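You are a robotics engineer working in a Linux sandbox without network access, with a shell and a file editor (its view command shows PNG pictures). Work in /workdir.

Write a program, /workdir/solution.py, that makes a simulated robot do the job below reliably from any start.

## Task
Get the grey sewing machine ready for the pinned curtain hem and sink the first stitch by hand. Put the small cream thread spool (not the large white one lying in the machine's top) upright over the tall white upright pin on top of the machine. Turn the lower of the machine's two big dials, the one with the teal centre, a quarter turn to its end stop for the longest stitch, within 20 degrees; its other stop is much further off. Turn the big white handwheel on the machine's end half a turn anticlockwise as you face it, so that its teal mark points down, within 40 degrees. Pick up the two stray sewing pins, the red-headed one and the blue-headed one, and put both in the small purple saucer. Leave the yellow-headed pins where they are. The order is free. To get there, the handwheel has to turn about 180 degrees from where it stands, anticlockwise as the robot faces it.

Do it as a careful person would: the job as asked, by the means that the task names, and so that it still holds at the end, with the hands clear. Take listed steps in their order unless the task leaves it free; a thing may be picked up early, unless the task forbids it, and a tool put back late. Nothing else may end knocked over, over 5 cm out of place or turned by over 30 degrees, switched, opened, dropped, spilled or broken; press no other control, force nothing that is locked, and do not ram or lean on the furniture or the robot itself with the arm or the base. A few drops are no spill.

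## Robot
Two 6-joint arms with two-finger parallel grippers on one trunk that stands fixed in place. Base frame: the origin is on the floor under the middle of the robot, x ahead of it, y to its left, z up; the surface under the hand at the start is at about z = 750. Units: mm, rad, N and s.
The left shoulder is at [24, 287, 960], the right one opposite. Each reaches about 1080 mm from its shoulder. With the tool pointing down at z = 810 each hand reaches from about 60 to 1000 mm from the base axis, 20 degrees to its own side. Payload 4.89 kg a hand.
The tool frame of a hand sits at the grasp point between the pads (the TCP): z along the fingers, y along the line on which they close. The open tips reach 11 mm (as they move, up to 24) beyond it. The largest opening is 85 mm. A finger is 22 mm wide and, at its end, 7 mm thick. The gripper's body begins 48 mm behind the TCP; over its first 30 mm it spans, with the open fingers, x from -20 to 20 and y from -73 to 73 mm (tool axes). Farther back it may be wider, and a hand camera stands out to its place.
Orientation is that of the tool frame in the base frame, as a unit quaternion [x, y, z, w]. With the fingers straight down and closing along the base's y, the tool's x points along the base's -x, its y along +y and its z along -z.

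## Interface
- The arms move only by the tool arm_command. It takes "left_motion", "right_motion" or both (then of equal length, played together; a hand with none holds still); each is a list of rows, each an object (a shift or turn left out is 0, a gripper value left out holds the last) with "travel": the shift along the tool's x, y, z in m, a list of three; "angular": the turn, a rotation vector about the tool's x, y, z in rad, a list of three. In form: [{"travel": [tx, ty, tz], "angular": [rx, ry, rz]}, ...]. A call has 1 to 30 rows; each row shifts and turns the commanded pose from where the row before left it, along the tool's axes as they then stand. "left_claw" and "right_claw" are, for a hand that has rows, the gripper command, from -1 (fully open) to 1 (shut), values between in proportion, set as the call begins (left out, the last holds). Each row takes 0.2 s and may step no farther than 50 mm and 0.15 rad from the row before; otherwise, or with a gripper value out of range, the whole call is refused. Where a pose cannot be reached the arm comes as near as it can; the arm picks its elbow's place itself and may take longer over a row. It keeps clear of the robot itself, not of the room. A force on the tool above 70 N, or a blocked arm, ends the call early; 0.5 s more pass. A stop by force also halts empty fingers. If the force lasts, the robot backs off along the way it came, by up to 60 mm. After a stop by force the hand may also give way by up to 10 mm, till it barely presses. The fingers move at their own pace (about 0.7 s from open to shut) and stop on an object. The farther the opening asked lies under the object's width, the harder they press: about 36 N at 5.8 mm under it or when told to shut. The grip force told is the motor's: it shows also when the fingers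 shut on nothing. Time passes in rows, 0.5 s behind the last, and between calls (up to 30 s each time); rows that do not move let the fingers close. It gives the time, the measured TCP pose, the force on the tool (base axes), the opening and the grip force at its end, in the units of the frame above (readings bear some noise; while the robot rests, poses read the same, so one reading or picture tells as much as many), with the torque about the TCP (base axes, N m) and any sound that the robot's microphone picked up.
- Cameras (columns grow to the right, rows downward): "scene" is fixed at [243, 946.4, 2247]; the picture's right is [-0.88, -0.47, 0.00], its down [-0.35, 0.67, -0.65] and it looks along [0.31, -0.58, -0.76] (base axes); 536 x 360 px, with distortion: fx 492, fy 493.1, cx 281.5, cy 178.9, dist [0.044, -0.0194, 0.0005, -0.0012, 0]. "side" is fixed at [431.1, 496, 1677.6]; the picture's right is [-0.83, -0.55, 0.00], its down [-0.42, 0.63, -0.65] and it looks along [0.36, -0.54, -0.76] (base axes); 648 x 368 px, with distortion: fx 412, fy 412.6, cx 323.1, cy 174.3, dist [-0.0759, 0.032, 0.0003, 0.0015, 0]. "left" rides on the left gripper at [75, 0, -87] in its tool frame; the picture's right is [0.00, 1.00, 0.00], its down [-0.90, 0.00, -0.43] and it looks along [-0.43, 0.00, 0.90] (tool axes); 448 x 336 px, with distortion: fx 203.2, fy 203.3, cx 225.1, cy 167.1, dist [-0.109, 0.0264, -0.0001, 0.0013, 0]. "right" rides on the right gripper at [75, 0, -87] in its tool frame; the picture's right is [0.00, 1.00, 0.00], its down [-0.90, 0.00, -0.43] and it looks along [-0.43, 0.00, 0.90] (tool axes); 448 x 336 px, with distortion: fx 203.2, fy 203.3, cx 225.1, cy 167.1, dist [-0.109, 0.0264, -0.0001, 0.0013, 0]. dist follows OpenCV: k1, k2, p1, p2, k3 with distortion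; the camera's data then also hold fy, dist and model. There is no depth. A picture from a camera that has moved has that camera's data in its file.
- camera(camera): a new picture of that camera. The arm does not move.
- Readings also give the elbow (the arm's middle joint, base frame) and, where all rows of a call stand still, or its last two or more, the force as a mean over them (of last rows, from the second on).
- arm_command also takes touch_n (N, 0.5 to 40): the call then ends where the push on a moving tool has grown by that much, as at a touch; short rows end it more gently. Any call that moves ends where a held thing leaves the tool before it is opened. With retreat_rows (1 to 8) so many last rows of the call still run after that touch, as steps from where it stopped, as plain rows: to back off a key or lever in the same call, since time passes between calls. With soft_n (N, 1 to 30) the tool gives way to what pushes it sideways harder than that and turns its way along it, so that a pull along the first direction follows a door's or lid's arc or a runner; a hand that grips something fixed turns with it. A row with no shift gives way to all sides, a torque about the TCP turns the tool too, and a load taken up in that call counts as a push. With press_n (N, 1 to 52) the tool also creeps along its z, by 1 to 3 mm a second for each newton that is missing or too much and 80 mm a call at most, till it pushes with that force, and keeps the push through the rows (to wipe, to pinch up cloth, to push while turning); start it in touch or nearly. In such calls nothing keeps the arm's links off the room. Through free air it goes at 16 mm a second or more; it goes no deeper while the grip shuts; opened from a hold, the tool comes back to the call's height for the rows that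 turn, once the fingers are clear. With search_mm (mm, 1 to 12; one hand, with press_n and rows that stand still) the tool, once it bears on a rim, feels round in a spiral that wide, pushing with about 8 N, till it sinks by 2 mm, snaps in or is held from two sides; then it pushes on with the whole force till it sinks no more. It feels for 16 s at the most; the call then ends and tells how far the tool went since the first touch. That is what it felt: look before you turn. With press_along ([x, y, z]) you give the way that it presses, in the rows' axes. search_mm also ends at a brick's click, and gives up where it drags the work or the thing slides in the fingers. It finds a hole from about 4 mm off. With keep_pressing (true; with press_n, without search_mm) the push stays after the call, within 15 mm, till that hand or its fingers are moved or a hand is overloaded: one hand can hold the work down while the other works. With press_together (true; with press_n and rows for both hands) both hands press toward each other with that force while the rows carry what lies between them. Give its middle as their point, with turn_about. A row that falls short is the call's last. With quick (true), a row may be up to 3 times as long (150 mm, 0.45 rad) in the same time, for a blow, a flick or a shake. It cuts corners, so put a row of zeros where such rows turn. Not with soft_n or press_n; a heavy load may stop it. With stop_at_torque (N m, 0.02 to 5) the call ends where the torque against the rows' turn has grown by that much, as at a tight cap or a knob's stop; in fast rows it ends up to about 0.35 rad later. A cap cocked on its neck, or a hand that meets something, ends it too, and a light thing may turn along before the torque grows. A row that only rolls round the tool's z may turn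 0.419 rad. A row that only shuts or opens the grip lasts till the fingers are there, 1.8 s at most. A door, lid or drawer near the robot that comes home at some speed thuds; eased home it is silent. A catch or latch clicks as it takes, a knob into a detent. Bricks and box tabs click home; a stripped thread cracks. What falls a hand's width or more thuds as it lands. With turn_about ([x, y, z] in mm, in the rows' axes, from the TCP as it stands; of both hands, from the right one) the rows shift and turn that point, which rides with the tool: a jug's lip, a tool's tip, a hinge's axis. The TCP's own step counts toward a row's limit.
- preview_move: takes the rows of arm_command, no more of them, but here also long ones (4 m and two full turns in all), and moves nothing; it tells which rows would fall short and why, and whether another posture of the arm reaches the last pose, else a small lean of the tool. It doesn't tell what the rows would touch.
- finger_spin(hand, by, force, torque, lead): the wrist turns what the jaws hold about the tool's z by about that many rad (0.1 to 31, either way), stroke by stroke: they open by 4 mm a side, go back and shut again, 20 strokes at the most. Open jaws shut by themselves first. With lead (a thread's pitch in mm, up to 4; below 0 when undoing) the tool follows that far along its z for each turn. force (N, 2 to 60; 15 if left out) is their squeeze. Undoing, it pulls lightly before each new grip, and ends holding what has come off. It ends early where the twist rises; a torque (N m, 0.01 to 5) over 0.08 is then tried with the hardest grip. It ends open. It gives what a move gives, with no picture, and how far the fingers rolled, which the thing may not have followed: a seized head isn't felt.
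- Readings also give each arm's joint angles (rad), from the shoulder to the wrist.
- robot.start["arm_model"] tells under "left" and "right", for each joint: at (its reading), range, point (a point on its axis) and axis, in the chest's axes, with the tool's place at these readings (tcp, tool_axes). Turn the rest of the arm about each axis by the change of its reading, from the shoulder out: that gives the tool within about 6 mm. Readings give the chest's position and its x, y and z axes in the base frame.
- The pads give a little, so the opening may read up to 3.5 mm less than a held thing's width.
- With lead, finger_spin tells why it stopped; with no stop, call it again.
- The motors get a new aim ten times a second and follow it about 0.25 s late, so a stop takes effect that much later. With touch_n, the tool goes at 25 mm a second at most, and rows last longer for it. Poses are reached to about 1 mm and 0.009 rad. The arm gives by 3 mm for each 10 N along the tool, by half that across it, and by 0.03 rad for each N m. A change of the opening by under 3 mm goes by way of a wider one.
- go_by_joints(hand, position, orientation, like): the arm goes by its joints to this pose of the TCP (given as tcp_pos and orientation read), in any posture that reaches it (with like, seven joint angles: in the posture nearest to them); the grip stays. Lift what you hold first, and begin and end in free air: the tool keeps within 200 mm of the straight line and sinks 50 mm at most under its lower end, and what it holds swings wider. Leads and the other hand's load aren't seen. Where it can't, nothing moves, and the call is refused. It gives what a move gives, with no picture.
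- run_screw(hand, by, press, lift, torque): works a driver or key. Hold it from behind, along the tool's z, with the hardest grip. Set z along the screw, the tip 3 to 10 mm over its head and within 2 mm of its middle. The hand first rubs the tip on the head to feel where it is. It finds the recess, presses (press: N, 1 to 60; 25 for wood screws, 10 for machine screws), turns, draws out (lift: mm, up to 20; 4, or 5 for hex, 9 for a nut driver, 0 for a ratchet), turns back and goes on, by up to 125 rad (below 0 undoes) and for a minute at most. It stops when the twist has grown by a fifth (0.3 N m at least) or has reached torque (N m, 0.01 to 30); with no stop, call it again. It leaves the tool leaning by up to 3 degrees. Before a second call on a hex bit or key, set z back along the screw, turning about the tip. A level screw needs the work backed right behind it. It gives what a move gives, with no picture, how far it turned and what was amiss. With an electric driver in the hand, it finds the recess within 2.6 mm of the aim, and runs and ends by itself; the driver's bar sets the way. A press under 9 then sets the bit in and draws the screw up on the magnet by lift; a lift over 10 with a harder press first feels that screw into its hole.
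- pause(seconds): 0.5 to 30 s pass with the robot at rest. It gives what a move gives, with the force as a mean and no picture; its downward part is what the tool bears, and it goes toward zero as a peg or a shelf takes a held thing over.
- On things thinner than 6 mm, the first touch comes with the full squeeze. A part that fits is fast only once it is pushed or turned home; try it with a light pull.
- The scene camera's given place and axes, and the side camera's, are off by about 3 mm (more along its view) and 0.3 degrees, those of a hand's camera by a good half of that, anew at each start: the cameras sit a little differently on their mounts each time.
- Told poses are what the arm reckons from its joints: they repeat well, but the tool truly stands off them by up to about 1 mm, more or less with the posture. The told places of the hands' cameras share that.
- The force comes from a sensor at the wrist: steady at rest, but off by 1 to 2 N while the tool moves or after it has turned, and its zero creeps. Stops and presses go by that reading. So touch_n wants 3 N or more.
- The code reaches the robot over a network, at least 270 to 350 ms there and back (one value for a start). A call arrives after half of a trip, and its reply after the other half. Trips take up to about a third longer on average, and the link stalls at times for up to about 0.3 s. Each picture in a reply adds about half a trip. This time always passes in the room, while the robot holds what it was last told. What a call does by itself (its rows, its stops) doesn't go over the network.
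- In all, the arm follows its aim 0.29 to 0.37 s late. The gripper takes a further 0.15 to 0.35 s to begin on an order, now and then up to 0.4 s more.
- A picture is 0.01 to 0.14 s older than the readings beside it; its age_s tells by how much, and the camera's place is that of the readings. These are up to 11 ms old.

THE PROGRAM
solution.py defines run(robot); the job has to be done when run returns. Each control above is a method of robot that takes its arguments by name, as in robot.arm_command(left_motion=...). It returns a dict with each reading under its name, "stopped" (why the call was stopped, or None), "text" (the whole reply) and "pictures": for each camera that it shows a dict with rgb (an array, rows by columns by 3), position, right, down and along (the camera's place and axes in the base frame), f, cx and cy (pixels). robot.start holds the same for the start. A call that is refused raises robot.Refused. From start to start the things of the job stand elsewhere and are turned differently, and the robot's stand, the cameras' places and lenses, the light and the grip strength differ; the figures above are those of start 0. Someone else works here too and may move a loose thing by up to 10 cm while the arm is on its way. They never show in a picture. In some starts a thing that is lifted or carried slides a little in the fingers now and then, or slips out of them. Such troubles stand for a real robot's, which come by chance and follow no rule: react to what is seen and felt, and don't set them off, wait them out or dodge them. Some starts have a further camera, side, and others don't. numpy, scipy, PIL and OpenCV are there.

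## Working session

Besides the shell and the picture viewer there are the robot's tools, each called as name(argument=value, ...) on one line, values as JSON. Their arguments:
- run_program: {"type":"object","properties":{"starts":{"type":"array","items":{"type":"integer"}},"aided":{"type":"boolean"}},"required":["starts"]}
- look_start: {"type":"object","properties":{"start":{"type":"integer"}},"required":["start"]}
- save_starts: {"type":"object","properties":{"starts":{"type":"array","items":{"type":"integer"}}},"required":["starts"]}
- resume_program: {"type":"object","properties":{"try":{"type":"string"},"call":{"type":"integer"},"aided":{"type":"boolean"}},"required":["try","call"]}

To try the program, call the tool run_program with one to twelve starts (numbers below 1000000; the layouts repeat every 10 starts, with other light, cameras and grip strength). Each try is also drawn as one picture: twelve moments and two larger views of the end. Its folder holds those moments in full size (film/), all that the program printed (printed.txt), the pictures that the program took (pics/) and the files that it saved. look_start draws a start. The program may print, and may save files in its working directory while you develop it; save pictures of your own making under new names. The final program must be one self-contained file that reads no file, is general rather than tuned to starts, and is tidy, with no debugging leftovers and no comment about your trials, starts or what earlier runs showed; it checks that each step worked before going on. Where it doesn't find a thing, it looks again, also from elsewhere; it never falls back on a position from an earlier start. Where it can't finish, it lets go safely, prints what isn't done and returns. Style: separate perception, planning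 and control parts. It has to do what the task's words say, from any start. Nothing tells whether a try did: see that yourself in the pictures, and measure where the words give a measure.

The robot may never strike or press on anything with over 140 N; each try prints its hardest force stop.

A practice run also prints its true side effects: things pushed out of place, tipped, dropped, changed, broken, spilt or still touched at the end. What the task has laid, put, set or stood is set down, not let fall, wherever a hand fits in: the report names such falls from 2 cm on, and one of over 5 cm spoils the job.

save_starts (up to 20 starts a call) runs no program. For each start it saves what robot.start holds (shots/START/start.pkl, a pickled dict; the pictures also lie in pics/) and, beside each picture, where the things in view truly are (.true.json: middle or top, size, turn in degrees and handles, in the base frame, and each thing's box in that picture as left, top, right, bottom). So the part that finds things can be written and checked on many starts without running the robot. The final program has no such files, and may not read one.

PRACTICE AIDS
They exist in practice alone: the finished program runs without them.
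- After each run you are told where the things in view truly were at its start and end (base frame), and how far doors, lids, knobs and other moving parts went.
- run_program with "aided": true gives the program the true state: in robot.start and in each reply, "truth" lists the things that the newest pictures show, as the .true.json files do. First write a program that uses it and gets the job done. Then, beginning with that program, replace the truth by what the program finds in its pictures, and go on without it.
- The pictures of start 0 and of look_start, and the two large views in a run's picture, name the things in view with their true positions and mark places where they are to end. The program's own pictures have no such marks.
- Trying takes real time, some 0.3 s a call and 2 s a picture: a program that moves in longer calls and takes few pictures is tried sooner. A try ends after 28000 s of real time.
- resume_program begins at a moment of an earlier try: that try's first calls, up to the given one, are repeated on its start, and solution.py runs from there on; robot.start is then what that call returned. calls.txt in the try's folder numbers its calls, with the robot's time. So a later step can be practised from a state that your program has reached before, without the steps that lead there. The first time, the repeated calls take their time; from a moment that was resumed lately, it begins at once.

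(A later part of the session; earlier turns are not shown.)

run_program(starts=[100,101,102,103,104,105,106,107,108,109,110,111])

```text
start 100: the program ran to its end; ended at 236 s after 106 calls; force stops 0; side effects: none; picture: runs/010_start100/film.png
truly, at the start (base frame, mm): thread spool middle [826.0, 1.0, 778.0], turned 138.0 degrees; upright spool pin top [822.0, -282.0, 1038.0], turned 170.0 degrees; stitch length dial middle [873.0, -191.0, 883.0], turned to 150.0 degrees (shut 0.0, open 240.0); handwheel middle [778.0, -239.0, 976.0], turned to 0.0 degrees (shut 0.0, open 360.0); small saucer middle [727.0, 45.0, 757.0], turned 98.0 degrees
truly, at the end (base frame, mm): thread spool middle [822.0, -282.0, 1066.0], turned 61.0 degrees; upright spool pin top [822.0, -282.0, 1038.0], turned 170.0 degrees; stitch length dial middle [873.0, -191.0, 883.0], turned to 239.2 degrees (shut 0.0, open 240.0); handwheel middle [778.0, -239.0, 976.0], turned to 184.4 degrees (shut 0.0, open 360.0); loose pin middle [732.0, 49.0, 755.0], turned 165.0 degrees; small saucer middle [727.0, 45.0, 757.0], turned 98.0 degrees; loose pin middle [730.0, 40.0, 755.0], turned 165.0 degrees; monitor middle [585.0, -430.0, 962.0], turned 90.0 degrees; monitor power button middle [415.0, -395.0, 888.0], slid to -0.0 (shut 0.0, open 2.0)
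truly, parts that move: stitch length dial turns from 0 (shut) to 240 (open) degrees: 150 at the start, 150 to 239.4 on the way, 239.2 at the end; handwheel turns from 0 (shut) to 360 (open) degrees: 0 at the start, 0 to 184.4 on the way, 184.4 at the end; winder spindle turns from 0 (shut) to 360 (open) degrees: -0 at the start, -0 to -0 on the way, 0 at the end; stitch dial turns from 0 (shut) to 180 (open) degrees: 0 at the start, 0 to 0 on the way, 0 at the end; stitch width wheel turns from 0 (shut) to 100 (open) degrees: 50 at the start, 50 to 50 on the way, 50 at the end; needle position wheel turns from 0 (shut) to 100 (open) degrees: 50 at the start, 50 to 50 on the way, 50 at the end; thread tension wheel turns from 0 (shut) to 100 (open) degrees: 50 at the start, 50 to 50 on the way, 50 at the end; remote button one slides from 0 (shut) to 2 (open) mm: -0 at the start, -0 to -0 on the way, -0 at the end
Working on both stray pins in the saucer: it slipped from the fingers
Done: the spool on its pin
Done: the stitch length dial at its stop
Done: the handwheel's mark pointing down
Done: both stray pins in the saucer

start 101: the program ran to its end; ended at 230 s after 103 calls; force stops 0; side effects: none; picture: runs/010_start101/film.png
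truly, at the start (base frame, mm): thread spool middle [681.0, 14.0, 778.0], turned 91.0 degrees; upright spool pin top [722.0, -382.0, 1038.0], turned 170.0 degrees; stitch length dial middle [773.0, -291.0, 883.0], turned to 150.0 degrees (shut 0.0, open 240.0); handwheel middle [678.0, -339.0, 976.0], turned to 0.0 degrees (shut 0.0, open 360.0); small saucer middle [598.0, 104.0, 757.0], turned 163.0 degrees; monitor middle [485.0, -530.0, 962.0], turned 90.0 degrees; winder spindle middle [729.0, -333.0, 1043.0], turned to -0.0 degrees (shut 0.0, open 360.0); stitch width wheel middle [771.0, -336.0, 1022.0], turned to 50.0 degrees (shut 0.0, open 100.0); large thread spool middle [812.0, -401.0, 1037.0], turned -100.0 degrees; stitch dial middle [765.0, -289.0, 978.0], turned to 0.0 degrees (shut 0.0, open 180.0); monitor power button middle [315.0, -495.0, 888.0], slid to -0.0 (shut 0.0, open 2.0); needle position wheel middle [880.0, -356.0, 1022.0], turned to 50.0 degrees (shut 0.0, open 100.0); power switch middle [690.0, -373.0, 819.0], turned to 14.0 degrees (shut -14.0, open 14.0)
truly, at the end (base frame, mm): thread spool middle [722.0, -382.0, 1066.0], turned -3.0 degrees; upright spool pin top [722.0, -382.0, 1038.0], turned 170.0 degrees; stitch length dial middle [773.0, -291.0, 883.0], turned to 239.4 degrees (shut 0.0, open 240.0); handwheel middle [678.0, -339.0, 976.0], turned to 186.0 degrees (shut 0.0, open 360.0); loose pin middle [603.0, 108.0, 755.0], turned 165.0 degrees; small saucer middle [598.0, 104.0, 757.0], turned 163.0 degrees; loose pin middle [601.0, 99.0, 755.0], turned 165.0 degrees; monitor middle [485.0, -530.0, 962.0], turned 90.0 degrees
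truly, parts that move: stitch length dial turns from 0 (shut) to 240 (open) degrees: 150 at the start, 150 to 239.8 on the way, 239.4 at the end; handwheel turns from 0 (shut) to 360 (open) degrees: 0 at the start, 0 to 186 on the way, 186 at the end; winder spindle turns from 0 (shut) to 360 (open) degrees: -0 at the start, -0 to -0 on the way, -0 at the end; stitch width wheel turns from 0 (shut) to 100 (open) degrees: 50 at the start, 50 to 50 on the way, 50 at the end; stitch dial turns from 0 (shut) to 180 (open) degrees: 0 at the start, 0 to 0 on the way, 0 at the end; monitor power button slides from 0 (shut) to 2 (open) mm: -0 at the start, -0 to -0 on the way, -0 at the end; needle position wheel turns from 0 (shut) to 100 (open) degrees: 50 at the start, 50 to 50 on the way, 50 at the end; power switch turns from -14 (shut) to 14 (open) degrees: 14 at the start, 14 to 14 on the way, 14 at the end
Working on both stray pins in the saucer: it slipped from the fingers
Done: the spool on its pin
Done: the stitch length dial at its stop
Done: the handwheel's mark pointing down
Done: both stray pins in the saucer

start 102: the program ran to its end; ended at 202 s after 92 calls; force stops 0; side effects: none; picture: runs/010_start102/film.png
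truly, at the start (base frame, mm): thread spool middle [851.0, 134.0, 778.0], turned -130.0 degrees; upright spool pin top [772.0, -332.0, 1038.0], turned 170.0 degrees; stitch length dial middle [823.0, -241.0, 883.0], turned to 150.0 degrees (shut 0.0, open 240.0); handwheel middle [728.0, -289.0, 976.0], turned to 0.0 degrees (shut 0.0, open 360.0); small saucer middle [942.0, 225.0, 757.0], turned 69.0 degrees
truly, at the end (base frame, mm): thread spool middle [772.0, -333.0, 1066.0], turned 135.0 degrees; upright spool pin top [772.0, -332.0, 1038.0], turned 170.0 degrees; stitch length dial middle [823.0, -241.0, 883.0], turned to 240.0 degrees (shut 0.0, open 240.0); handwheel middle [728.0, -289.0, 976.0], turned to 183.1 degrees (shut 0.0, open 360.0); loose pin middle [948.0, 229.0, 755.0], turned -179.0 degrees; small saucer middle [941.0, 224.0, 757.0], turned 71.0 degrees; loose pin middle [947.0, 220.0, 755.0], turned -178.0 degrees; monitor middle [535.0, -480.0, 962.0], turned 90.0 degrees
truly, parts that move: stitch length dial turns from 0 (shut) to 240 (open) degrees: 150 at the start, 150 to 240 on the way, 240 at the end; handwheel turns from 0 (shut) to 360 (open) degrees: 0 at the start, -0.3 to 183.1 on the way, 183.1 at the end; winder spindle turns from 0 (shut) to 360 (open) degrees: -0 at the start, -0 to -0 on the way, 0 at the end; stitch dial turns from 0 (shut) to 180 (open) degrees: 0 at the start, 0 to 0 on the way, 0 at the end; stitch width wheel turns from 0 (shut) to 100 (open) degrees: 50 at the start, 50 to 50 on the way, 50 at the end; power switch turns from -14 (shut) to 14 (open) degrees: 14 at the start, 14 to 14 on the way, 14 at the end; needle position wheel turns from 0 (shut) to 100 (open) degrees: 50 at the start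, 50 to 50 on the way, 50 at the end; speed slider slides from 0 (shut) to 44 (open) mm: 22 at the start, 22 to 22 on the way, 22 at the end
Done: the spool on its pin
Done: the stitch length dial at its stop
Done: the handwheel's mark pointing down
Done: both stray pins in the saucer

start 103: the program ran to its end; ended at 203 s after 90 calls; force stops 0; side effects: none; picture: runs/010_start103/film.png
truly, at the start (base frame, mm): thread spool middle [850.0, -10.0, 778.0], turned -89.0 degrees; upright spool pin top [822.0, -282.0, 1038.0], turned 170.0 degrees; stitch length dial middle [873.0, -191.0, 883.0], turned to 150.0 degrees (shut 0.0, open 240.0); handwheel middle [778.0, -239.0, 976.0], turned to 0.0 degrees (shut 0.0, open 360.0); small saucer middle [771.0, 67.0, 757.0], turned -150.0 degrees; monitor middle [585.0, -430.0, 962.0], turned 90.0 degrees; monitor power button middle [415.0, -395.0, 888.0], slid to -0.0 (shut 0.0, open 2.0); winder spindle middle [828.0, -234.0, 1043.0], turned to -0.0 degrees (shut 0.0, open 360.0); stitch width wheel middle [871.0, -236.0, 1022.0], turned to 50.0 degrees (shut 0.0, open 100.0)
truly, at the end (base frame, mm): thread spool middle [821.0, -282.0, 1066.0], turned -128.0 degrees; upright spool pin top [822.0, -282.0, 1038.0], turned 170.0 degrees; stitch length dial middle [873.0, -191.0, 883.0], turned to 240.0 degrees (shut 0.0, open 240.0); handwheel middle [778.0, -239.0, 976.0], turned to 185.3 degrees (shut 0.0, open 360.0); loose pin middle [705.0, 62.0, 755.0], turned 165.0 degrees; small saucer middle [698.0, 59.0, 757.0], turned -151.0 degrees; loose pin middle [701.0, 53.0, 755.0], turned 165.0 degrees; monitor middle [585.0, -430.0, 962.0], turned 90.0 degrees; monitor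 power button middle [415.0, -395.0, 888.0], slid to -0.0 (shut 0.0, open 2.0)
truly, parts that move: stitch length dial turns from 0 (shut) to 240 (open) degrees: 150 at the start, 150 to 240 on the way, 240 at the end; handwheel turns from 0 (shut) to 360 (open) degrees: 0 at the start, 0 to 185.3 on the way, 185.3 at the end; monitor power button slides from 0 (shut) to 2 (open) mm: -0 at the start, -0 to -0 on the way, -0 at the end; winder spindle turns from 0 (shut) to 360 (open) degrees: -0 at the start, -0 to -0 on the way, 0 at the end; stitch width wheel turns from 0 (shut) to 100 (open) degrees: 50 at the start, 50 to 50 on the way, 50 at the end; stitch dial turns from 0 (shut) to 180 (open) degrees: 0 at the start, 0 to 0 on the way, -0 at the end; needle position wheel turns from 0 (shut) to 100 (open) degrees: 50 at the start, 50 to 50 on the way, 50 at the end; thread tension wheel turns from 0 (shut) to 100 (open) degrees: 50 at the start, 50 to 50 on the way, 50 at the end
Done: the spool on its pin
Done: the stitch length dial at its stop
Done: the handwheel's mark pointing down
Done: both stray pins in the saucer

start 104: the program ran to its end; ended at 243 s after 108 calls; force stops 0; side effects: none; picture: runs/010_start104/film.png
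truly, at the start (base frame, mm): thread spool middle [900.0, 200.0, 778.0], turned 48.0 degrees; upright spool pin top [822.0, -282.0, 1038.0], turned 170.0 degrees; stitch length dial middle [873.0, -191.0, 883.0], turned to 150.0 degrees (shut 0.0, open 240.0); handwheel middle [778.0, -239.0, 976.0], turned to 0.0 degrees (shut 0.0, open 360.0); small saucer middle [742.0, 144.0, 757.0], turned -125.0 degrees
truly, at the end (base frame, mm): thread spool middle [822.0, -283.0, 1066.0], turned -52.0 degrees; upright spool pin top [822.0, -282.0, 1038.0], turned 170.0 degrees; stitch length dial middle [873.0, -191.0, 883.0], turned to 239.9 degrees (shut 0.0, open 240.0); handwheel middle [778.0, -239.0, 976.0], turned to 183.6 degrees (shut 0.0, open 360.0); loose pin middle [744.0, 139.0, 755.0], turned 165.0 degrees; small saucer middle [742.0, 144.0, 757.0], turned -125.0 degrees; loose pin middle [748.0, 146.0, 755.0], turned 165.0 degrees; monitor middle [585.0, -430.0, 962.0], turned 90.0 degrees; monitor power button middle [415.0, -395.0, 888.0], slid to -0.0 (shut 0.0, open 2.0)
truly, parts that move: stitch length dial turns from 0 (shut) to 240 (open) degrees: 150 at the start, 150 to 240 on the way, 239.9 at the end; handwheel turns from 0 (shut) to 360 (open) degrees: 0 at the start, 0 to 183.6 on the way, 183.6 at the end; winder spindle turns from 0 (shut) to 360 (open) degrees: -0 at the start, -0 to -0 on the way, -0 at the end; stitch dial turns from 0 (shut) to 180 (open) degrees: 0 at the start, 0 to 0 on the way, 0 at the end; stitch width wheel turns from 0 (shut) to 100 (open) degrees: 50 at the start, 50 to 50 on the way, 50 at the end; power switch turns from -14 (shut) to 14 (open) degrees: 14 at the start, 14 to 14 on the way, 14 at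 the end; needle position wheel turns from 0 (shut) to 100 (open) degrees: 50 at the start, 50 to 50 on the way, 50 at the end; thread tension wheel turns from 0 (shut) to 100 (open) degrees: 50 at the start, 50 to 50 on the way, 50 at the end
Working on the spool on its pin: the spool has moved
Working on the spool on its pin: the spool had to be stood where the other grip is possible
Done: the spool on its pin
Done: the stitch length dial at its stop
Done: the handwheel's mark pointing down
Done: both stray pins in the saucer

start 105: the program ran to its end; ended at 211 s after 91 calls; force stops 0; side effects: none; picture: runs/010_start105/film.png
truly, at the start (base frame, mm): thread spool middle [876.0, 120.0, 778.0], turned 111.0 degrees; upright spool pin top [822.0, -282.0, 1038.0], turned 170.0 degrees; stitch length dial middle [873.0, -191.0, 883.0], turned to 150.0 degrees (shut 0.0, open 240.0); handwheel middle [778.0, -239.0, 976.0], turned to 0.0 degrees (shut 0.0, open 360.0); small saucer middle [704.0, -24.0, 757.0], turned 172.0 degrees; monitor middle [585.0, -430.0, 962.0], turned 90.0 degrees; monitor power button middle [415.0, -395.0, 888.0], slid to -0.0 (shut 0.0, open 2.0)
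truly, at the end (base frame, mm): thread spool middle [822.0, -282.0, 1066.0], turned 11.0 degrees; upright spool pin top [822.0, -282.0, 1038.0], turned 170.0 degrees; stitch length dial middle [873.0, -191.0, 883.0], turned to 239.9 degrees (shut 0.0, open 240.0); handwheel middle [778.0, -239.0, 976.0], turned to 186.8 degrees (shut 0.0, open 360.0); loose pin middle [697.0, -24.0, 755.0], turned -30.0 degrees; small saucer middle [704.0, -24.0, 757.0], turned 172.0 degrees; loose pin middle [703.0, -16.0, 755.0], turned -33.0 degrees; monitor middle [585.0, -430.0, 962.0], turned 90.0 degrees; monitor power button middle [415.0, -395.0, 888.0], slid to -0.0 (shut 0.0, open 2.0)
truly, parts that move: stitch length dial turns from 0 (shut) to 240 (open) degrees: 150 at the start, 150 to 240 on the way, 239.9 at the end; handwheel turns from 0 (shut) to 360 (open) degrees: 0 at the start, 0 to 186.8 on the way, 186.8 at the end; monitor power button slides from 0 (shut) to 2 (open) mm: -0 at the start, -0 to -0 on the way, -0 at the end; winder spindle turns from 0 (shut) to 360 (open) degrees: -0 at the start, -0 to -0 on the way, 0 at the end; stitch dial turns from 0 (shut) to 180 (open) degrees: 0 at the start, 0 to 0 on the way, 0 at the end; stitch width wheel turns from 0 (shut) to 100 (open) degrees: 50 at the start, 50 to 50 on the way, 50 at the end; needle position wheel turns from 0 (shut) to 100 (open) degrees: 50 at the start, 50 to 50 on the way, 50 at the end; thread tension wheel turns from 0 (shut) to 100 (open) degrees: 50 at the start, 50 to 50 on the way, 50 at the end
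Done: the spool on its pin
Done: the stitch length dial at its stop
Done: the handwheel's mark pointing down
Done: both stray pins in the saucer

start 106: the program ran to its end; ended at 211 s after 89 calls; force stops 0; side effects: none; picture: runs/010_start106/film.png
truly, at the start (base frame, mm): thread spool middle [799.0, 120.0, 778.0], turned 153.0 degrees; upright spool pin top [822.0, -282.0, 1038.0], turned 170.0 degrees; stitch length dial middle [873.0, -191.0, 883.0], turned to 150.0 degrees (shut 0.0, open 240.0); handwheel middle [778.0, -239.0, 976.0], turned to 0.0 degrees (shut 0.0, open 360.0); small saucer middle [710.0, -33.0, 757.0], turned 14.0 degrees; monitor middle [585.0, -430.0, 962.0], turned 90.0 degrees; monitor power button middle [415.0, -395.0, 888.0], slid to -0.0 (shut 0.0, open 2.0); winder spindle middle [828.0, -234.0, 1043.0], turned to -0.0 degrees (shut 0.0, open 360.0)
truly, at the end (base frame, mm): thread spool middle [822.0, -282.0, 1066.0], turned 53.0 degrees; upright spool pin top [822.0, -282.0, 1038.0], turned 170.0 degrees; stitch length dial middle [873.0, -191.0, 883.0], turned to 238.4 degrees (shut 0.0, open 240.0); handwheel middle [778.0, -239.0, 976.0], turned to 186.2 degrees (shut 0.0, open 360.0); loose pin middle [713.0, -39.0, 755.0], turned 151.0 degrees; small saucer middle [710.0, -33.0, 757.0], turned 14.0 degrees; loose pin middle [716.0, -32.0, 755.0], turned 150.0 degrees; monitor middle [585.0, -430.0, 962.0], turned 90.0 degrees; monitor power button middle [415.0, -395.0, 888.0], slid to -0.0 (shut 0.0, open 2.0)
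truly, parts that move: stitch length dial turns from 0 (shut) to 240 (open) degrees: 150 at the start, 150 to 238.5 on the way, 238.4 at the end; handwheel turns from 0 (shut) to 360 (open) degrees: 0 at the start, 0 to 186.2 on the way, 186.2 at the end; monitor power button slides from 0 (shut) to 2 (open) mm: -0 at the start, -0 to -0 on the way, -0 at the end; winder spindle turns from 0 (shut) to 360 (open) degrees: -0 at the start, -0 to -0 on the way, 0 at the end; stitch dial turns from 0 (shut) to 180 (open) degrees: 0 at the start, 0 to 0 on the way, -0 at the end; stitch width wheel turns from 0 (shut) to 100 (open) degrees: 50 at the start, 50 to 50 on the way, 50 at the end; power switch turns from -14 (shut) to 14 (open) degrees: 14 at the start, 14 to 14 on the way, 14 at the end; needle position wheel turns from 0 (shut) to 100 (open) degrees: 50 at the start, 50 to 50 on the way, 50 at the end
Done: the spool on its pin
Done: the stitch length dial at its stop
Done: the handwheel's mark pointing down
Done: both stray pins in the saucer

start 107: the program ran to its end; ended at 238 s after 107 calls; force stops 0; side effects: none; picture: runs/010_start107/film.png
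truly, at the start (base frame, mm): thread spool middle [859.0, 66.0, 778.0], turned -145.0 degrees; upright spool pin top [872.0, -282.0, 1038.0], turned 170.0 degrees; stitch length dial middle [923.0, -191.0, 883.0], turned to 150.0 degrees (shut 0.0, open 240.0); handwheel middle [828.0, -239.0, 976.0], turned to 0.0 degrees (shut 0.0, open 360.0); small saucer middle [948.0, 118.0, 757.0], turned 62.0 degrees
truly, at the end (base frame, mm): thread spool middle [872.0, -282.0, 1066.0], turned 125.0 degrees; upright spool pin top [872.0, -282.0, 1038.0], turned 170.0 degrees; stitch length dial middle [923.0, -191.0, 883.0], turned to 235.9 degrees (shut 0.0, open 240.0); handwheel middle [828.0, -239.0, 976.0], turned to 180.9 degrees (shut 0.0, open 360.0); loose pin middle [952.0, 113.0, 755.0], turned 168.0 degrees; small saucer middle [948.0, 118.0, 757.0], turned 62.0 degrees; loose pin middle [954.0, 120.0, 755.0], turned 166.0 degrees
truly, parts that move: stitch length dial turns from 0 (shut) to 240 (open) degrees: 150 at the start, 150 to 239.5 on the way, 235.9 at the end; handwheel turns from 0 (shut) to 360 (open) degrees: 0 at the start, 0 to 180.9 on the way, 180.9 at the end; stitch dial turns from 0 (shut) to 180 (open) degrees: 0 at the start, 0 to 0 on the way, -0 at the end; stitch width wheel turns from 0 (shut) to 100 (open) degrees: 50 at the start, 50 to 50 on the way, 50 at the end; needle position wheel turns from 0 (shut) to 100 (open) degrees: 50 at the start, 50 to 50 on the way, 50 at the end; thread tension wheel turns from 0 (shut) to 100 (open) degrees: 50 at the start, 50 to 50 on the way, 50 at the end; reverse lever slides from 0 (shut) to 13 (open) mm: -0 at the start, -0 to -0 on the way, -0 at the end; winder spindle turns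 from 0 (shut) to 360 (open) degrees: -0 at the start, -0 to -0 on the way, 0 at the end
Working on both stray pins in the saucer: it slipped from the fingers
Done: the spool on its pin
Done: the stitch length dial at its stop
Done: the handwheel's mark pointing down
Done: both stray pins in the saucer

start 108: the program ran to its end; ended at 208 s after 94 calls; force stops 0; side effects: none; picture: runs/010_start108/film.png
truly, at the start (base frame, mm): thread spool middle [831.0, -44.0, 778.0], turned -77.0 degrees; upright spool pin top [772.0, -332.0, 1038.0], turned 170.0 degrees; stitch length dial middle [823.0, -241.0, 883.0], turned to 150.0 degrees (shut 0.0, open 240.0); handwheel middle [728.0, -289.0, 976.0], turned to 0.0 degrees (shut 0.0, open 360.0); small saucer middle [745.0, 46.0, 757.0], turned -84.0 degrees
truly, at the end (base frame, mm): thread spool middle [772.0, -332.0, 1066.0], turned -118.0 degrees; upright spool pin top [772.0, -332.0, 1038.0], turned 170.0 degrees; stitch length dial middle [823.0, -241.0, 883.0], turned to 239.9 degrees (shut 0.0, open 240.0); handwheel middle [728.0, -289.0, 976.0], turned to 185.0 degrees (shut 0.0, open 360.0); loose pin middle [751.0, 49.0, 755.0], turned 165.0 degrees; small saucer middle [745.0, 46.0, 757.0], turned -84.0 degrees; loose pin middle [747.0, 41.0, 755.0], turned 166.0 degrees; monitor middle [535.0, -480.0, 962.0], turned 90.0 degrees
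truly, parts that move: stitch length dial turns from 0 (shut) to 240 (open) degrees: 150 at the start, 149.8 to 240 on the way, 239.9 at the end; handwheel turns from 0 (shut) to 360 (open) degrees: 0 at the start, 0 to 185 on the way, 185 at the end; winder spindle turns from 0 (shut) to 360 (open) degrees: -0 at the start, -0 to -0 on the way, -0 at the end; stitch dial turns from 0 (shut) to 180 (open) degrees: 0 at the start, 0 to 0 on the way, 0 at the end; stitch width wheel turns from 0 (shut) to 100 (open) degrees: 50 at the start, 50 to 50 on the way, 50 at the end; power switch turns from -14 (shut) to 14 (open) degrees: 14 at the start, 14 to 14 on the way, 14 at the end; needle position wheel turns from 0 (shut) to 100 (open) degrees: 50 at the start, 50 to 50 on the way, 50 at the end; speed slider slides from 0 (shut) to 44 (open) mm: 22 at the start, 22 to 22 on the way, 22 at the end
Done: the spool on its pin
Done: the stitch length dial at its stop
Done: the handwheel's mark pointing down
Done: both stray pins in the saucer

start 109: the program ran to its end; ended at 487 s after 242 calls; force stops 0; side effects: spool cream tipped; picture: runs/010_start109/film.png
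truly, at the start (base frame, mm): thread spool middle [716.0, 179.0, 778.0], turned 138.0 degrees; upright spool pin top [822.0, -332.0, 1038.0], turned 170.0 degrees; stitch length dial middle [873.0, -241.0, 883.0], turned to 150.0 degrees (shut 0.0, open 240.0); handwheel middle [778.0, -289.0, 976.0], turned to 0.0 degrees (shut 0.0, open 360.0); small saucer middle [921.0, 132.0, 757.0], turned -158.0 degrees
truly, at the end (base frame, mm): thread spool middle [1009.0, 104.0, 765.0], turned -58.0 degrees; upright spool pin top [822.0, -332.0, 1038.0], turned 170.0 degrees; stitch length dial middle [873.0, -241.0, 883.0], turned to 239.2 degrees (shut 0.0, open 240.0); handwheel middle [778.0, -289.0, 976.0], turned to 186.0 degrees (shut 0.0, open 360.0); loose pin middle [885.0, 60.0, 755.0], turned 164.0 degrees; small saucer middle [881.0, 66.0, 757.0], turned -155.0 degrees; loose pin middle [886.0, 69.0, 755.0], turned 165.0 degrees
truly, parts that move: stitch length dial turns from 0 (shut) to 240 (open) degrees: 150 at the start, 150 to 239.3 on the way, 239.2 at the end; handwheel turns from 0 (shut) to 360 (open) degrees: 0 at the start, 0 to 186 on the way, 186 at the end; stitch dial turns from 0 (shut) to 180 (open) degrees: 0 at the start, 0 to 0 on the way, 0 at the end; stitch width wheel turns from 0 (shut) to 100 (open) degrees: 50 at the start, 50 to 50 on the way, 50 at the end; needle position wheel turns from 0 (shut) to 100 (open) degrees: 50 at the start, 50 to 50 on the way, 50 at the end; speed slider slides from 0 (shut) to 44 (open) mm: 22 at the start, 22 to 22 on the way, 22 at the end; thread tension wheel turns from 0 (shut) to 100 (open) degrees: 50 at the start, 50 to 50 on the way, 50 at the end; winder spindle turns from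 0 (shut) to 360 (open) degrees: -0 at the start, -0 to -0 on the way, 0 at the end
Working on the spool on its pin: it slipped from the fingers
Working on the spool on its pin: it slipped from the fingers
Working on the spool on its pin: the spool is nowhere to be seen
Working on the spool on its pin: the spool is nowhere to be seen
Working on the spool on its pin: the spool is nowhere to be seen
Working on the spool on its pin: the spool is nowhere to be seen
Working on the spool on its pin: the spool is nowhere to be seen
Working on the spool on its pin: the spool is nowhere to be seen
Working on both stray pins in the saucer: it slipped from the fingers
Not done: the spool on its pin, since the spool is nowhere to be seen
Done: the stitch length dial at its stop
Done: the handwheel's mark pointing down
Done: both stray pins in the saucer

start 110: the program ran to its end; ended at 208 s after 87 calls; force stops 0; side effects: none; picture: runs/010_start110/film.png
truly, at the start (base frame, mm): thread spool middle [826.0, 1.0, 778.0], turned 138.0 degrees; upright spool pin top [822.0, -282.0, 1038.0], turned 170.0 degrees; stitch length dial middle [873.0, -191.0, 883.0], turned to 150.0 degrees (shut 0.0, open 240.0); handwheel middle [778.0, -239.0, 976.0], turned to 0.0 degrees (shut 0.0, open 360.0); small saucer middle [727.0, 45.0, 757.0], turned 98.0 degrees; monitor middle [585.0, -430.0, 962.0], turned 90.0 degrees; winder spindle middle [828.0, -234.0, 1043.0], turned to -0.0 degrees (shut 0.0, open 360.0); monitor power button middle [415.0, -395.0, 888.0], slid to -0.0 (shut 0.0, open 2.0); stitch width wheel middle [871.0, -236.0, 1022.0], turned to 50.0 degrees (shut 0.0, open 100.0); stitch dial middle [865.0, -190.0, 978.0], turned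 to 0.0 degrees (shut 0.0, open 180.0); large thread spool middle [912.0, -302.0, 1037.0], turned -100.0 degrees
truly, at the end (base frame, mm): thread spool middle [822.0, -282.0, 1066.0], turned 54.0 degrees; upright spool pin top [822.0, -282.0, 1038.0], turned 170.0 degrees; stitch length dial middle [873.0, -191.0, 883.0], turned to 239.3 degrees (shut 0.0, open 240.0); handwheel middle [778.0, -239.0, 976.0], turned to 181.4 degrees (shut 0.0, open 360.0); loose pin middle [733.0, 49.0, 755.0], turned 165.0 degrees; small saucer middle [727.0, 45.0, 757.0], turned 98.0 degrees; loose pin middle [731.0, 40.0, 755.0], turned 165.0 degrees; monitor middle [585.0, -430.0, 962.0], turned 90.0 degrees; monitor power button middle [415.0, -395.0, 888.0], slid to -0.0 (shut 0.0, open 2.0)
truly, parts that move: stitch length dial turns from 0 (shut) to 240 (open) degrees: 150 at the start, 150 to 239.4 on the way, 239.3 at the end; handwheel turns from 0 (shut) to 360 (open) degrees: 0 at the start, 0 to 181.4 on the way, 181.4 at the end; winder spindle turns from 0 (shut) to 360 (open) degrees: -0 at the start, -0 to -0 on the way, 0 at the end; monitor power button slides from 0 (shut) to 2 (open) mm: -0 at the start, -0 to -0 on the way, -0 at the end; stitch width wheel turns from 0 (shut) to 100 (open) degrees: 50 at the start, 50 to 50 on the way, 50 at the end; stitch dial turns from 0 (shut) to 180 (open) degrees: 0 at the start, 0 to 0 on the way, 0 at the end; power switch turns from -14 (shut) to 14 (open) degrees: 14 at the start, 14 to 14 on the way, 14 at the end; needle position wheel turns from 0 (shut) to 100 (open) degrees: 50 at the start, 50 to 50 on the way, 50 at the end
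Done: the spool on its pin
Done: the stitch length dial at its stop
Done: the handwheel's mark pointing down
Done: both stray pins in the saucer

start 111: the program ran to its end; ended at 439 s after 181 calls; force stops 0; side effects: spool cream was dropped, not set down; thread spool was let fall 6 cm into its place; picture: runs/010_start111/film.png
truly, at the start (base frame, mm): thread spool middle [681.0, 14.0, 778.0], turned 91.0 degrees; upright spool pin top [722.0, -382.0, 1038.0], turned 170.0 degrees; stitch length dial middle [773.0, -291.0, 883.0], turned to 150.0 degrees (shut 0.0, open 240.0); handwheel middle [678.0, -339.0, 976.0], turned to 0.0 degrees (shut 0.0, open 360.0); small saucer middle [598.0, 104.0, 757.0], turned 163.0 degrees
truly, at the end (base frame, mm): thread spool middle [739.0, -85.0, 778.0], turned 1.0 degrees; upright spool pin top [722.0, -382.0, 1038.0], turned 170.0 degrees; stitch length dial middle [773.0, -291.0, 883.0], turned to 237.6 degrees (shut 0.0, open 240.0); handwheel middle [678.0, -339.0, 976.0], turned to 181.4 degrees (shut 0.0, open 360.0); loose pin middle [604.0, 107.0, 755.0], turned 166.0 degrees; small saucer middle [598.0, 104.0, 757.0], turned 163.0 degrees; loose pin middle [602.0, 100.0, 755.0], turned 165.0 degrees; monitor middle [485.0, -530.0, 962.0], turned 90.0 degrees
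truly, parts that move: stitch length dial turns from 0 (shut) to 240 (open) degrees: 150 at the start, 150 to 239.6 on the way, 237.6 at the end; handwheel turns from 0 (shut) to 360 (open) degrees: 0 at the start, 0 to 181.4 on the way, 181.4 at the end; winder spindle turns from 0 (shut) to 360 (open) degrees: -0 at the start, -0 to -0 on the way, -0 at the end; stitch dial turns from 0 (shut) to 180 (open) degrees: 0 at the start, 0 to 0 on the way, 0 at the end; stitch width wheel turns from 0 (shut) to 100 (open) degrees: 50 at the start, 50 to 50 on the way, 50 at the end; power switch turns from -14 (shut) to 14 (open) degrees: 14 at the start, 14 to 14 on the way, 14 at the end; needle position wheel turns from 0 (shut) to 100 (open) degrees: 50 at the start, 50 to 50 on the way, 50 at the end; remote button one slides from 0 (shut) to 2 (open) mm: -0 at the start, -0 to -0 on the way, -0 at the end
Working on the spool on its pin: it slipped from the fingers
Working on the spool on its pin: there is no place to stand the spool
Working on the spool on its pin: the spool is nowhere to be seen
Working on the spool on its pin: it slipped from the fingers
Working on the spool on its pin: the spool has moved
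Working on the spool on its pin: the spool had to be stood where the other grip is possible
Working on the spool on its pin: it slipped from the fingers
Working on the spool on its pin: the spool had to be stood where the other grip is possible
Working on both stray pins in the saucer: it slipped from the fingers
Not done: the spool on its pin, since the spool had to be stood where the other grip is possible
Done: the stitch length dial at its stop
Done: the handwheel's mark pointing down
Done: both stray pins in the saucer
```

```bash
cd /workdir; wc -l src/*; cat runs/010_start109/printed.txt | head -60; echo ------; cat runs/010_start111/printed.txt | head -60
```

```text
   96 src/00_head.py
  158 src/10_view.py
   94 src/12_find.py
   21 src/13_read.py
  176 src/14_things.py
  214 src/20_kin.py
  127 src/25_plan.py
  228 src/30_ctl.py
  285 src/40_job.py
 1399 total
Working on the spool on its pin: it slipped from the fingers
Working on the spool on its pin: it slipped from the fingers
Working on the spool on its pin: the spool is nowhere to be seen
Working on the spool on its pin: the spool is nowhere to be seen
Working on the spool on its pin: the spool is nowhere to be seen
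Working on the spool on its pin: the spool is nowhere to be seen
Working on the spool on its pin: the spool is nowhere to be seen
Working on the spool on its pin: the spool is nowhere to be seen
Working on both stray pins in the saucer: it slipped from the fingers
Not done: the spool on its pin, since the spool is nowhere to be seen
Done: the stitch length dial at its stop
Done: the handwheel's mark pointing down
Done: both stray pins in the saucer
------
Working on the spool on its pin: it slipped from the fingers
Working on the spool on its pin: there is no place to stand the spool
Working on the spool on its pin: the spool is nowhere to be seen
Working on the spool on its pin: it slipped from the fingers
Working on the spool on its pin: the spool has moved
Working on the spool on its pin: the spool had to be stood where the other grip is possible
Working on the spool on its pin: it slipped from the fingers
Working on the spool on its pin: the spool had to be stood where the other grip is possible
Working on both stray pins in the saucer: it slipped from the fingers
Not done: the spool on its pin, since the spool had to be stood where the other grip is possible
Done: the stitch length dial at its stop
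Done: the handwheel's mark pointing down
Done: both stray pins in the saucer
```

```bash
cd /workdir; cat src/00_head.py src/25_plan.py
```

```text
"""Gets the sewing machine ready: spool on its pin, stitch length dial to its stop,
handwheel half a turn, and the two stray pins into the saucer.

The file has three parts: perception (pictures to places), planning (places to
arm postures and paths) and control (paths to robot calls, and the job's steps).
Lengths are in mm, angles in rad, and places in the base frame unless said otherwise.
"""
import itertools
import math
from collections import namedtuple
from contextlib import suppress
from functools import partial

import cv2
import numpy as np
from scipy.ndimage import gaussian_filter1d
from scipy.spatial.distance import cdist
from scipy.spatial.transform import Rotation

X, Y, Z = np.eye(3)
DEG = math.pi / 180
HANDS = ("left", "right")
TABLE = 750.0
OPEN = 85.0
CAMERA_AT, CAMERA_PITCH = np.array([75.0, 0.0, -87.5]), 25.5 * DEG

# Sizes of the things. Places on the machine are (u, v, h): u runs from the handwheel's
# end toward the needle, v from the handwheel's axis toward the dials, h up from the table.
WHEEL_FACE, WHEEL_RADIUS = np.array([-27.0, 0.0, 226.0]), 34.0
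DIAL_FACE, DIAL_RADIUS, DIAL_HUB_RADIUS = np.array([70.6, 73.5, 133.0]), 34.5, 14.5
UPPER_DIAL_FACE, UPPER_DIAL_RADIUS = np.array([63.5, 74.5, 227.5]), 23.0
POST_SEAT, POST_TIP = np.array([36.9, -35.0, 288.0]), np.array([36.9, -35.0, 345.0])
POST_RADIUS, FELT_RADIUS = 3.0, 16.2
SPOOL_RADIUS, THREAD_RADIUS, SPOOL_HEIGHT = 14.5, 13.2, 56.0
SAUCER_RADIUS, SAUCER_HEIGHT = 37.5, 14.0
PIN_LENGTH, PIN_HEAD_RADIUS = 39.0, 2.0
PIN_COLOURS = ("red", "blue")

Pose = namedtuple("Pose", "p R")
Spool = namedtuple("Spool", "centre axis")  # the axis points from its foot to its top
Pin = namedtuple("Pin", "head shaft")  # the shaft points from its head to its point
Saucer = namedtuple("Saucer", "foot")


def unit(v):
    return v / np.linalg.norm(v, axis=-1, keepdims=True)


def turn(axis, angle):
    """Rotation matrix about a unit axis; an array of angles gives a stack of them."""
    return Rotation.from_rotvec(np.multiply.outer(angle, axis)).as_matrix()


def heading(azimuth, dip=0.0):
    """Unit vector toward an azimuth, dipping below the horizontal."""
    return np.array([math.cos(azimuth) * math.cos(dip), math.sin(azimuth) * math.cos(dip), -math.sin(dip)])


def wrap(angle):
    return (angle + math.pi) % (2 * math.pi) - math.pi


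def shifted(pose, by):
    return Pose(pose.p + by, pose.R)


def swung(pose, centre, axis, angle):
    """The pose after a turn about the axis through centre."""
    R = turn(axis, angle)
    return Pose(centre + R @ (pose.p - centre), R @ pose.R)


def in_hand(pose, thing):
    """A spool or pin, restated in the tool frame."""
    return type(thing)(pose.R.T @ (thing[0] - pose.p), pose.R.T @ thing[1])


def in_room(pose, thing):
    return type(thing)(pose.p + thing[0] @ pose.R.T, thing[1] @ pose.R.T)


class Machine:
    """Where the sewing machine stands."""

    def __init__(self, x, y, yaw, z=TABLE):
        self.origin, self.yaw = np.array([x, y, z]), yaw
        self.axes = turn(Z, yaw)
        self.u, self.v = self.axes[:, 0], self.axes[:, 1]

    def place(self, local):
        return self.origin + np.asarray(local, float) @ self.axes.T

    def local(self, points):
        return (points - self.origin) @ self.axes


def view_options(target, azimuth, dip, distance, leeway=45):
    """Camera poses on target, the cheaper the nearer to the wished one (angles in degrees)."""
    steps = [step for step in (0, -10, 10, -20, 20, -32, 32, -45, 45) if abs(step) <= leeway]
    return [Option(0.5 * abs(aside) + abs(lower) + 0.2 * back,
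                   [viewing(target, (azimuth + aside) * DEG, (dip + lower) * DEG, distance + back)])
            for aside, lower, back in itertools.product(steps, steps, (0, 40, 90)) if 0 <= dip + lower <= 90]


def knob_grip(face, outward, tilt, clock, depth):
    """Grip across a knob's rim that reaches depth behind its face.

    The hand leans off the knob's axis by tilt, toward the clock angle (clockwise from the top).
    """
    z, y = -math.cos(tilt) * outward - math.sin(tilt) * Z, np.cross(outward, Z)
    tip = tip_reach(2 * DIAL_RADIUS)
    out = (tip - 4.5) * math.cos(tilt) + 6.5 * math.sin(tilt) + 4.5 - depth
    pose = Pose(face + out * outward + (tip - 9) * math.sin(tilt) * Z, np.column_stack([np.cross(y, z), y, z]))
    return swung(pose, face, -outward, clock)


def plan_strokes(room, face, outward, depth, angle):
    """How to turn a knob clockwise by angle in the fewest strokes: (tilt, first clock angle, stroke), or None."""
    clocks, plans = np.arange(-180, 181, 3) * DEG, []
    for tilt in np.array([0, 8, 15, 22, 30, 35, 40, 45, 52, 60]) * DEG:
        grips = [knob_grip(face, outward, tilt, clock, depth) for clock in clocks]
        usable = [room.slack([grip, shifted(grip, 30 * outward)], 80.0) >= 0 for grip in grips]
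        for good, run in itertools.groupby(zip(usable, clocks), key=lambda pair: pair[0]):
            run = [clock for _, clock in run]
            span = run[-1] - run[0]
            if good and span > 4 * DEG:
                strokes = math.ceil(abs(angle) / span)
                stroke, spare = angle / strokes, span - abs(angle) / strokes
                reserve = min(spare / 2, 15 * DEG)
                middle = np.clip(-stroke / 2, run[0] + abs(stroke) / 2 + reserve, run[-1] - abs(stroke) / 2 - reserve)
                plans.append((strokes + 0.5 * tilt - 15 * min(reserve, 5 * DEG), tilt, middle - stroke / 2, stroke))
    return min(plans)[1:] if plans else None


def search_spots(machine, near=None):
    """Places from which to look the table over: the likeliest first, or the nearest to where a thing went missing."""
    spots = [machine.place([u, v, 0]) for u, v in ((0, 260), (-30, 460), (-130, 340), (80, 390), (100, 220),
                                                   (-160, 160), (90, 560), (-170, 0), (-280, 300))]
    if near is None:
        return spots
    return [np.append(near[:2], TABLE)] + sorted(spots, key=lambda spot: np.linalg.norm(spot - near))


def cover(thing):
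    """Balls (centre, radius) that cover a loose thing."""
    if isinstance(thing, Spool):
        return [(thing.centre + along * thing.axis, SPOOL_RADIUS + 4) for along in (-17, 0, 17)]
    if isinstance(thing, Saucer):
        return [(thing.foot + (SAUCER_RADIUS - 7) * heading(azimuth * DEG) + 8 * Z, 8) for azimuth in range(0, 360, 20)]
    return [(thing.head + along * thing.shaft, 5) for along in np.linspace(0, PIN_LENGTH, 6)]


def free_spots(machine, balls):
    """Places on the open table before the machine that are clear of loose things, the roomiest first."""
    def space(spot):
        return min([np.linalg.norm(spot - centre) - radius for centre, radius in balls] + [90])

    spots = [machine.place([u, v, 0]) for u, v in grid([0, -40, 40, -80], [260, 220, 300, 340, 180])]
    return sorted((spot for spot in spots if space(spot) > 40), key=space, reverse=True)


def spool_grips(spool, tilts):
    """Ways (above, on it, lifted) to take the spool so that the tool leans by one of tilts once the spool is upright.

    With a positive tilt the camera is then below the tool, from where it sees the spool's foot.
    """
    options = []
    for rank, tilt in enumerate(np.multiply(tilts, DEG)):
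        if spool.axis[2] > 0.7:
            ways = [(spool.centre + 4 * Z, leaning(azimuth * DEG, tilt)) for azimuth in range(-90, 91, 5)]
        else:
            ways = [(spool.centre + 4 * up, leaning(math.atan2(-up[1], -up[0]), math.pi / 2 - abs(tilt), math.pi * (tilt > 0)))
                    for up in (spool.axis, -spool.axis)]
        for middle, R in ways:
            grip = Pose(middle - 9 * R[:, 2], R)
            lowest = grip.p[2] + tip_reach(2 * SPOOL_RADIUS) * R[2, 2] - 11 * abs(R[2, 0])
            grip = shifted(grip, max(0.0, TABLE + 4 - lowest) * Z)
            options.append(Option(2.0 * rank, [shifted(grip, -70 * R[:, 2]), grip, shifted(grip, 25 * Z - 25 * R[:, 2])]))
    return options


def spool_settings(held, foot, rise):
    """Ways (near, above, down, withdrawn) to stand the held spool upright on foot."""
    upright = Rotation.align_vectors([Z, Y], [held.axis, Y], weights=[np.inf, 1])[0].as_matrix()
    options = []
    for azimuth in range(-180, 180, 5):
        R = turn(Z, azimuth * DEG) @ upright
        down = Pose(foot + SPOOL_HEIGHT / 2 * Z - R @ held.centre, R)
        above = shifted(down, rise * Z)
        options.append(Option(0.0, [shifted(above, -25 * R[:, 2]), above, down, shifted(down, -65 * R[:, 2])]))
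    return options


def pin_grips(pin):
    """Ways (above, on the table) to pinch a pin's head between the very fingertips."""
    options, along = [], math.atan2(pin.shaft[1], pin.shaft[0])
    for flip, skew, tilt in itertools.product((0, 180), (0, -15, 15, -30, 30, -45, 45), range(-40, 41, 5)):
        R = leaning(along + (flip + skew) * DEG, tilt * DEG)
        # The head goes to the pad's low corner, or, with a level pad, to the side where the shaft leaves it.
        inset = min(7.0, 0.75 / math.tan(abs(tilt) * DEG) - 0.75 * math.tan(abs(tilt) * DEG)) if tilt else 7.0
        side = np.sign(tilt) if tilt else np.sign(pin.shaft @ R[:, 0])
        corner = pin.head - PIN_HEAD_RADIUS * Z + side * inset * unit(R[:, 0] * [1, 1, 0])
        grip = Pose(corner - R @ [11 * side, 0, tip_reach(10.0)], R)
        options.append(Option(abs(tilt) + 0.25 * abs(skew) + flip / 60, [shifted(grip, -36 * R[:, 2]), grip]))
    return options


def pin_releases(held, saucer, others):
    """Ways (above, low in the saucer) to let a held pin go on the saucer's floor, beside the pins that lie there."""
    options, along = [], np.linspace(0, PIN_LENGTH, 14)[:, None]
    lowest = np.array([[11, 0, tip_reach(10.0)], [-11, 0, tip_reach(10.0)], held.head + PIN_LENGTH * held.shaft])
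    for azimuth, tilt in itertools.product(range(-180, 180, 15), range(-50, 51, 5)):
        R = leaning(azimuth * DEG, tilt * DEG)
        for aside in (-4.5, 4.5):
            p = saucer.foot + R @ (aside * Y - held.head - 13 * held.shaft)
            p[2] = TABLE + 11.5 - (lowest @ R.T)[:, 2].min()
            line = p + (held.head + along * held.shaft) @ R.T
            apart = min([cdist(line[:, :2], (other.head + along * other.shaft)[:, :2]).min() for other in others] + [7])
            cost = line[:, 2].mean() - TABLE + 0.1 * abs(tilt) - 0.5 * apart
            options.append(Option(cost, [Pose(p - 26 * R[:, 2], R), Pose(p, R)]))
    return options
```

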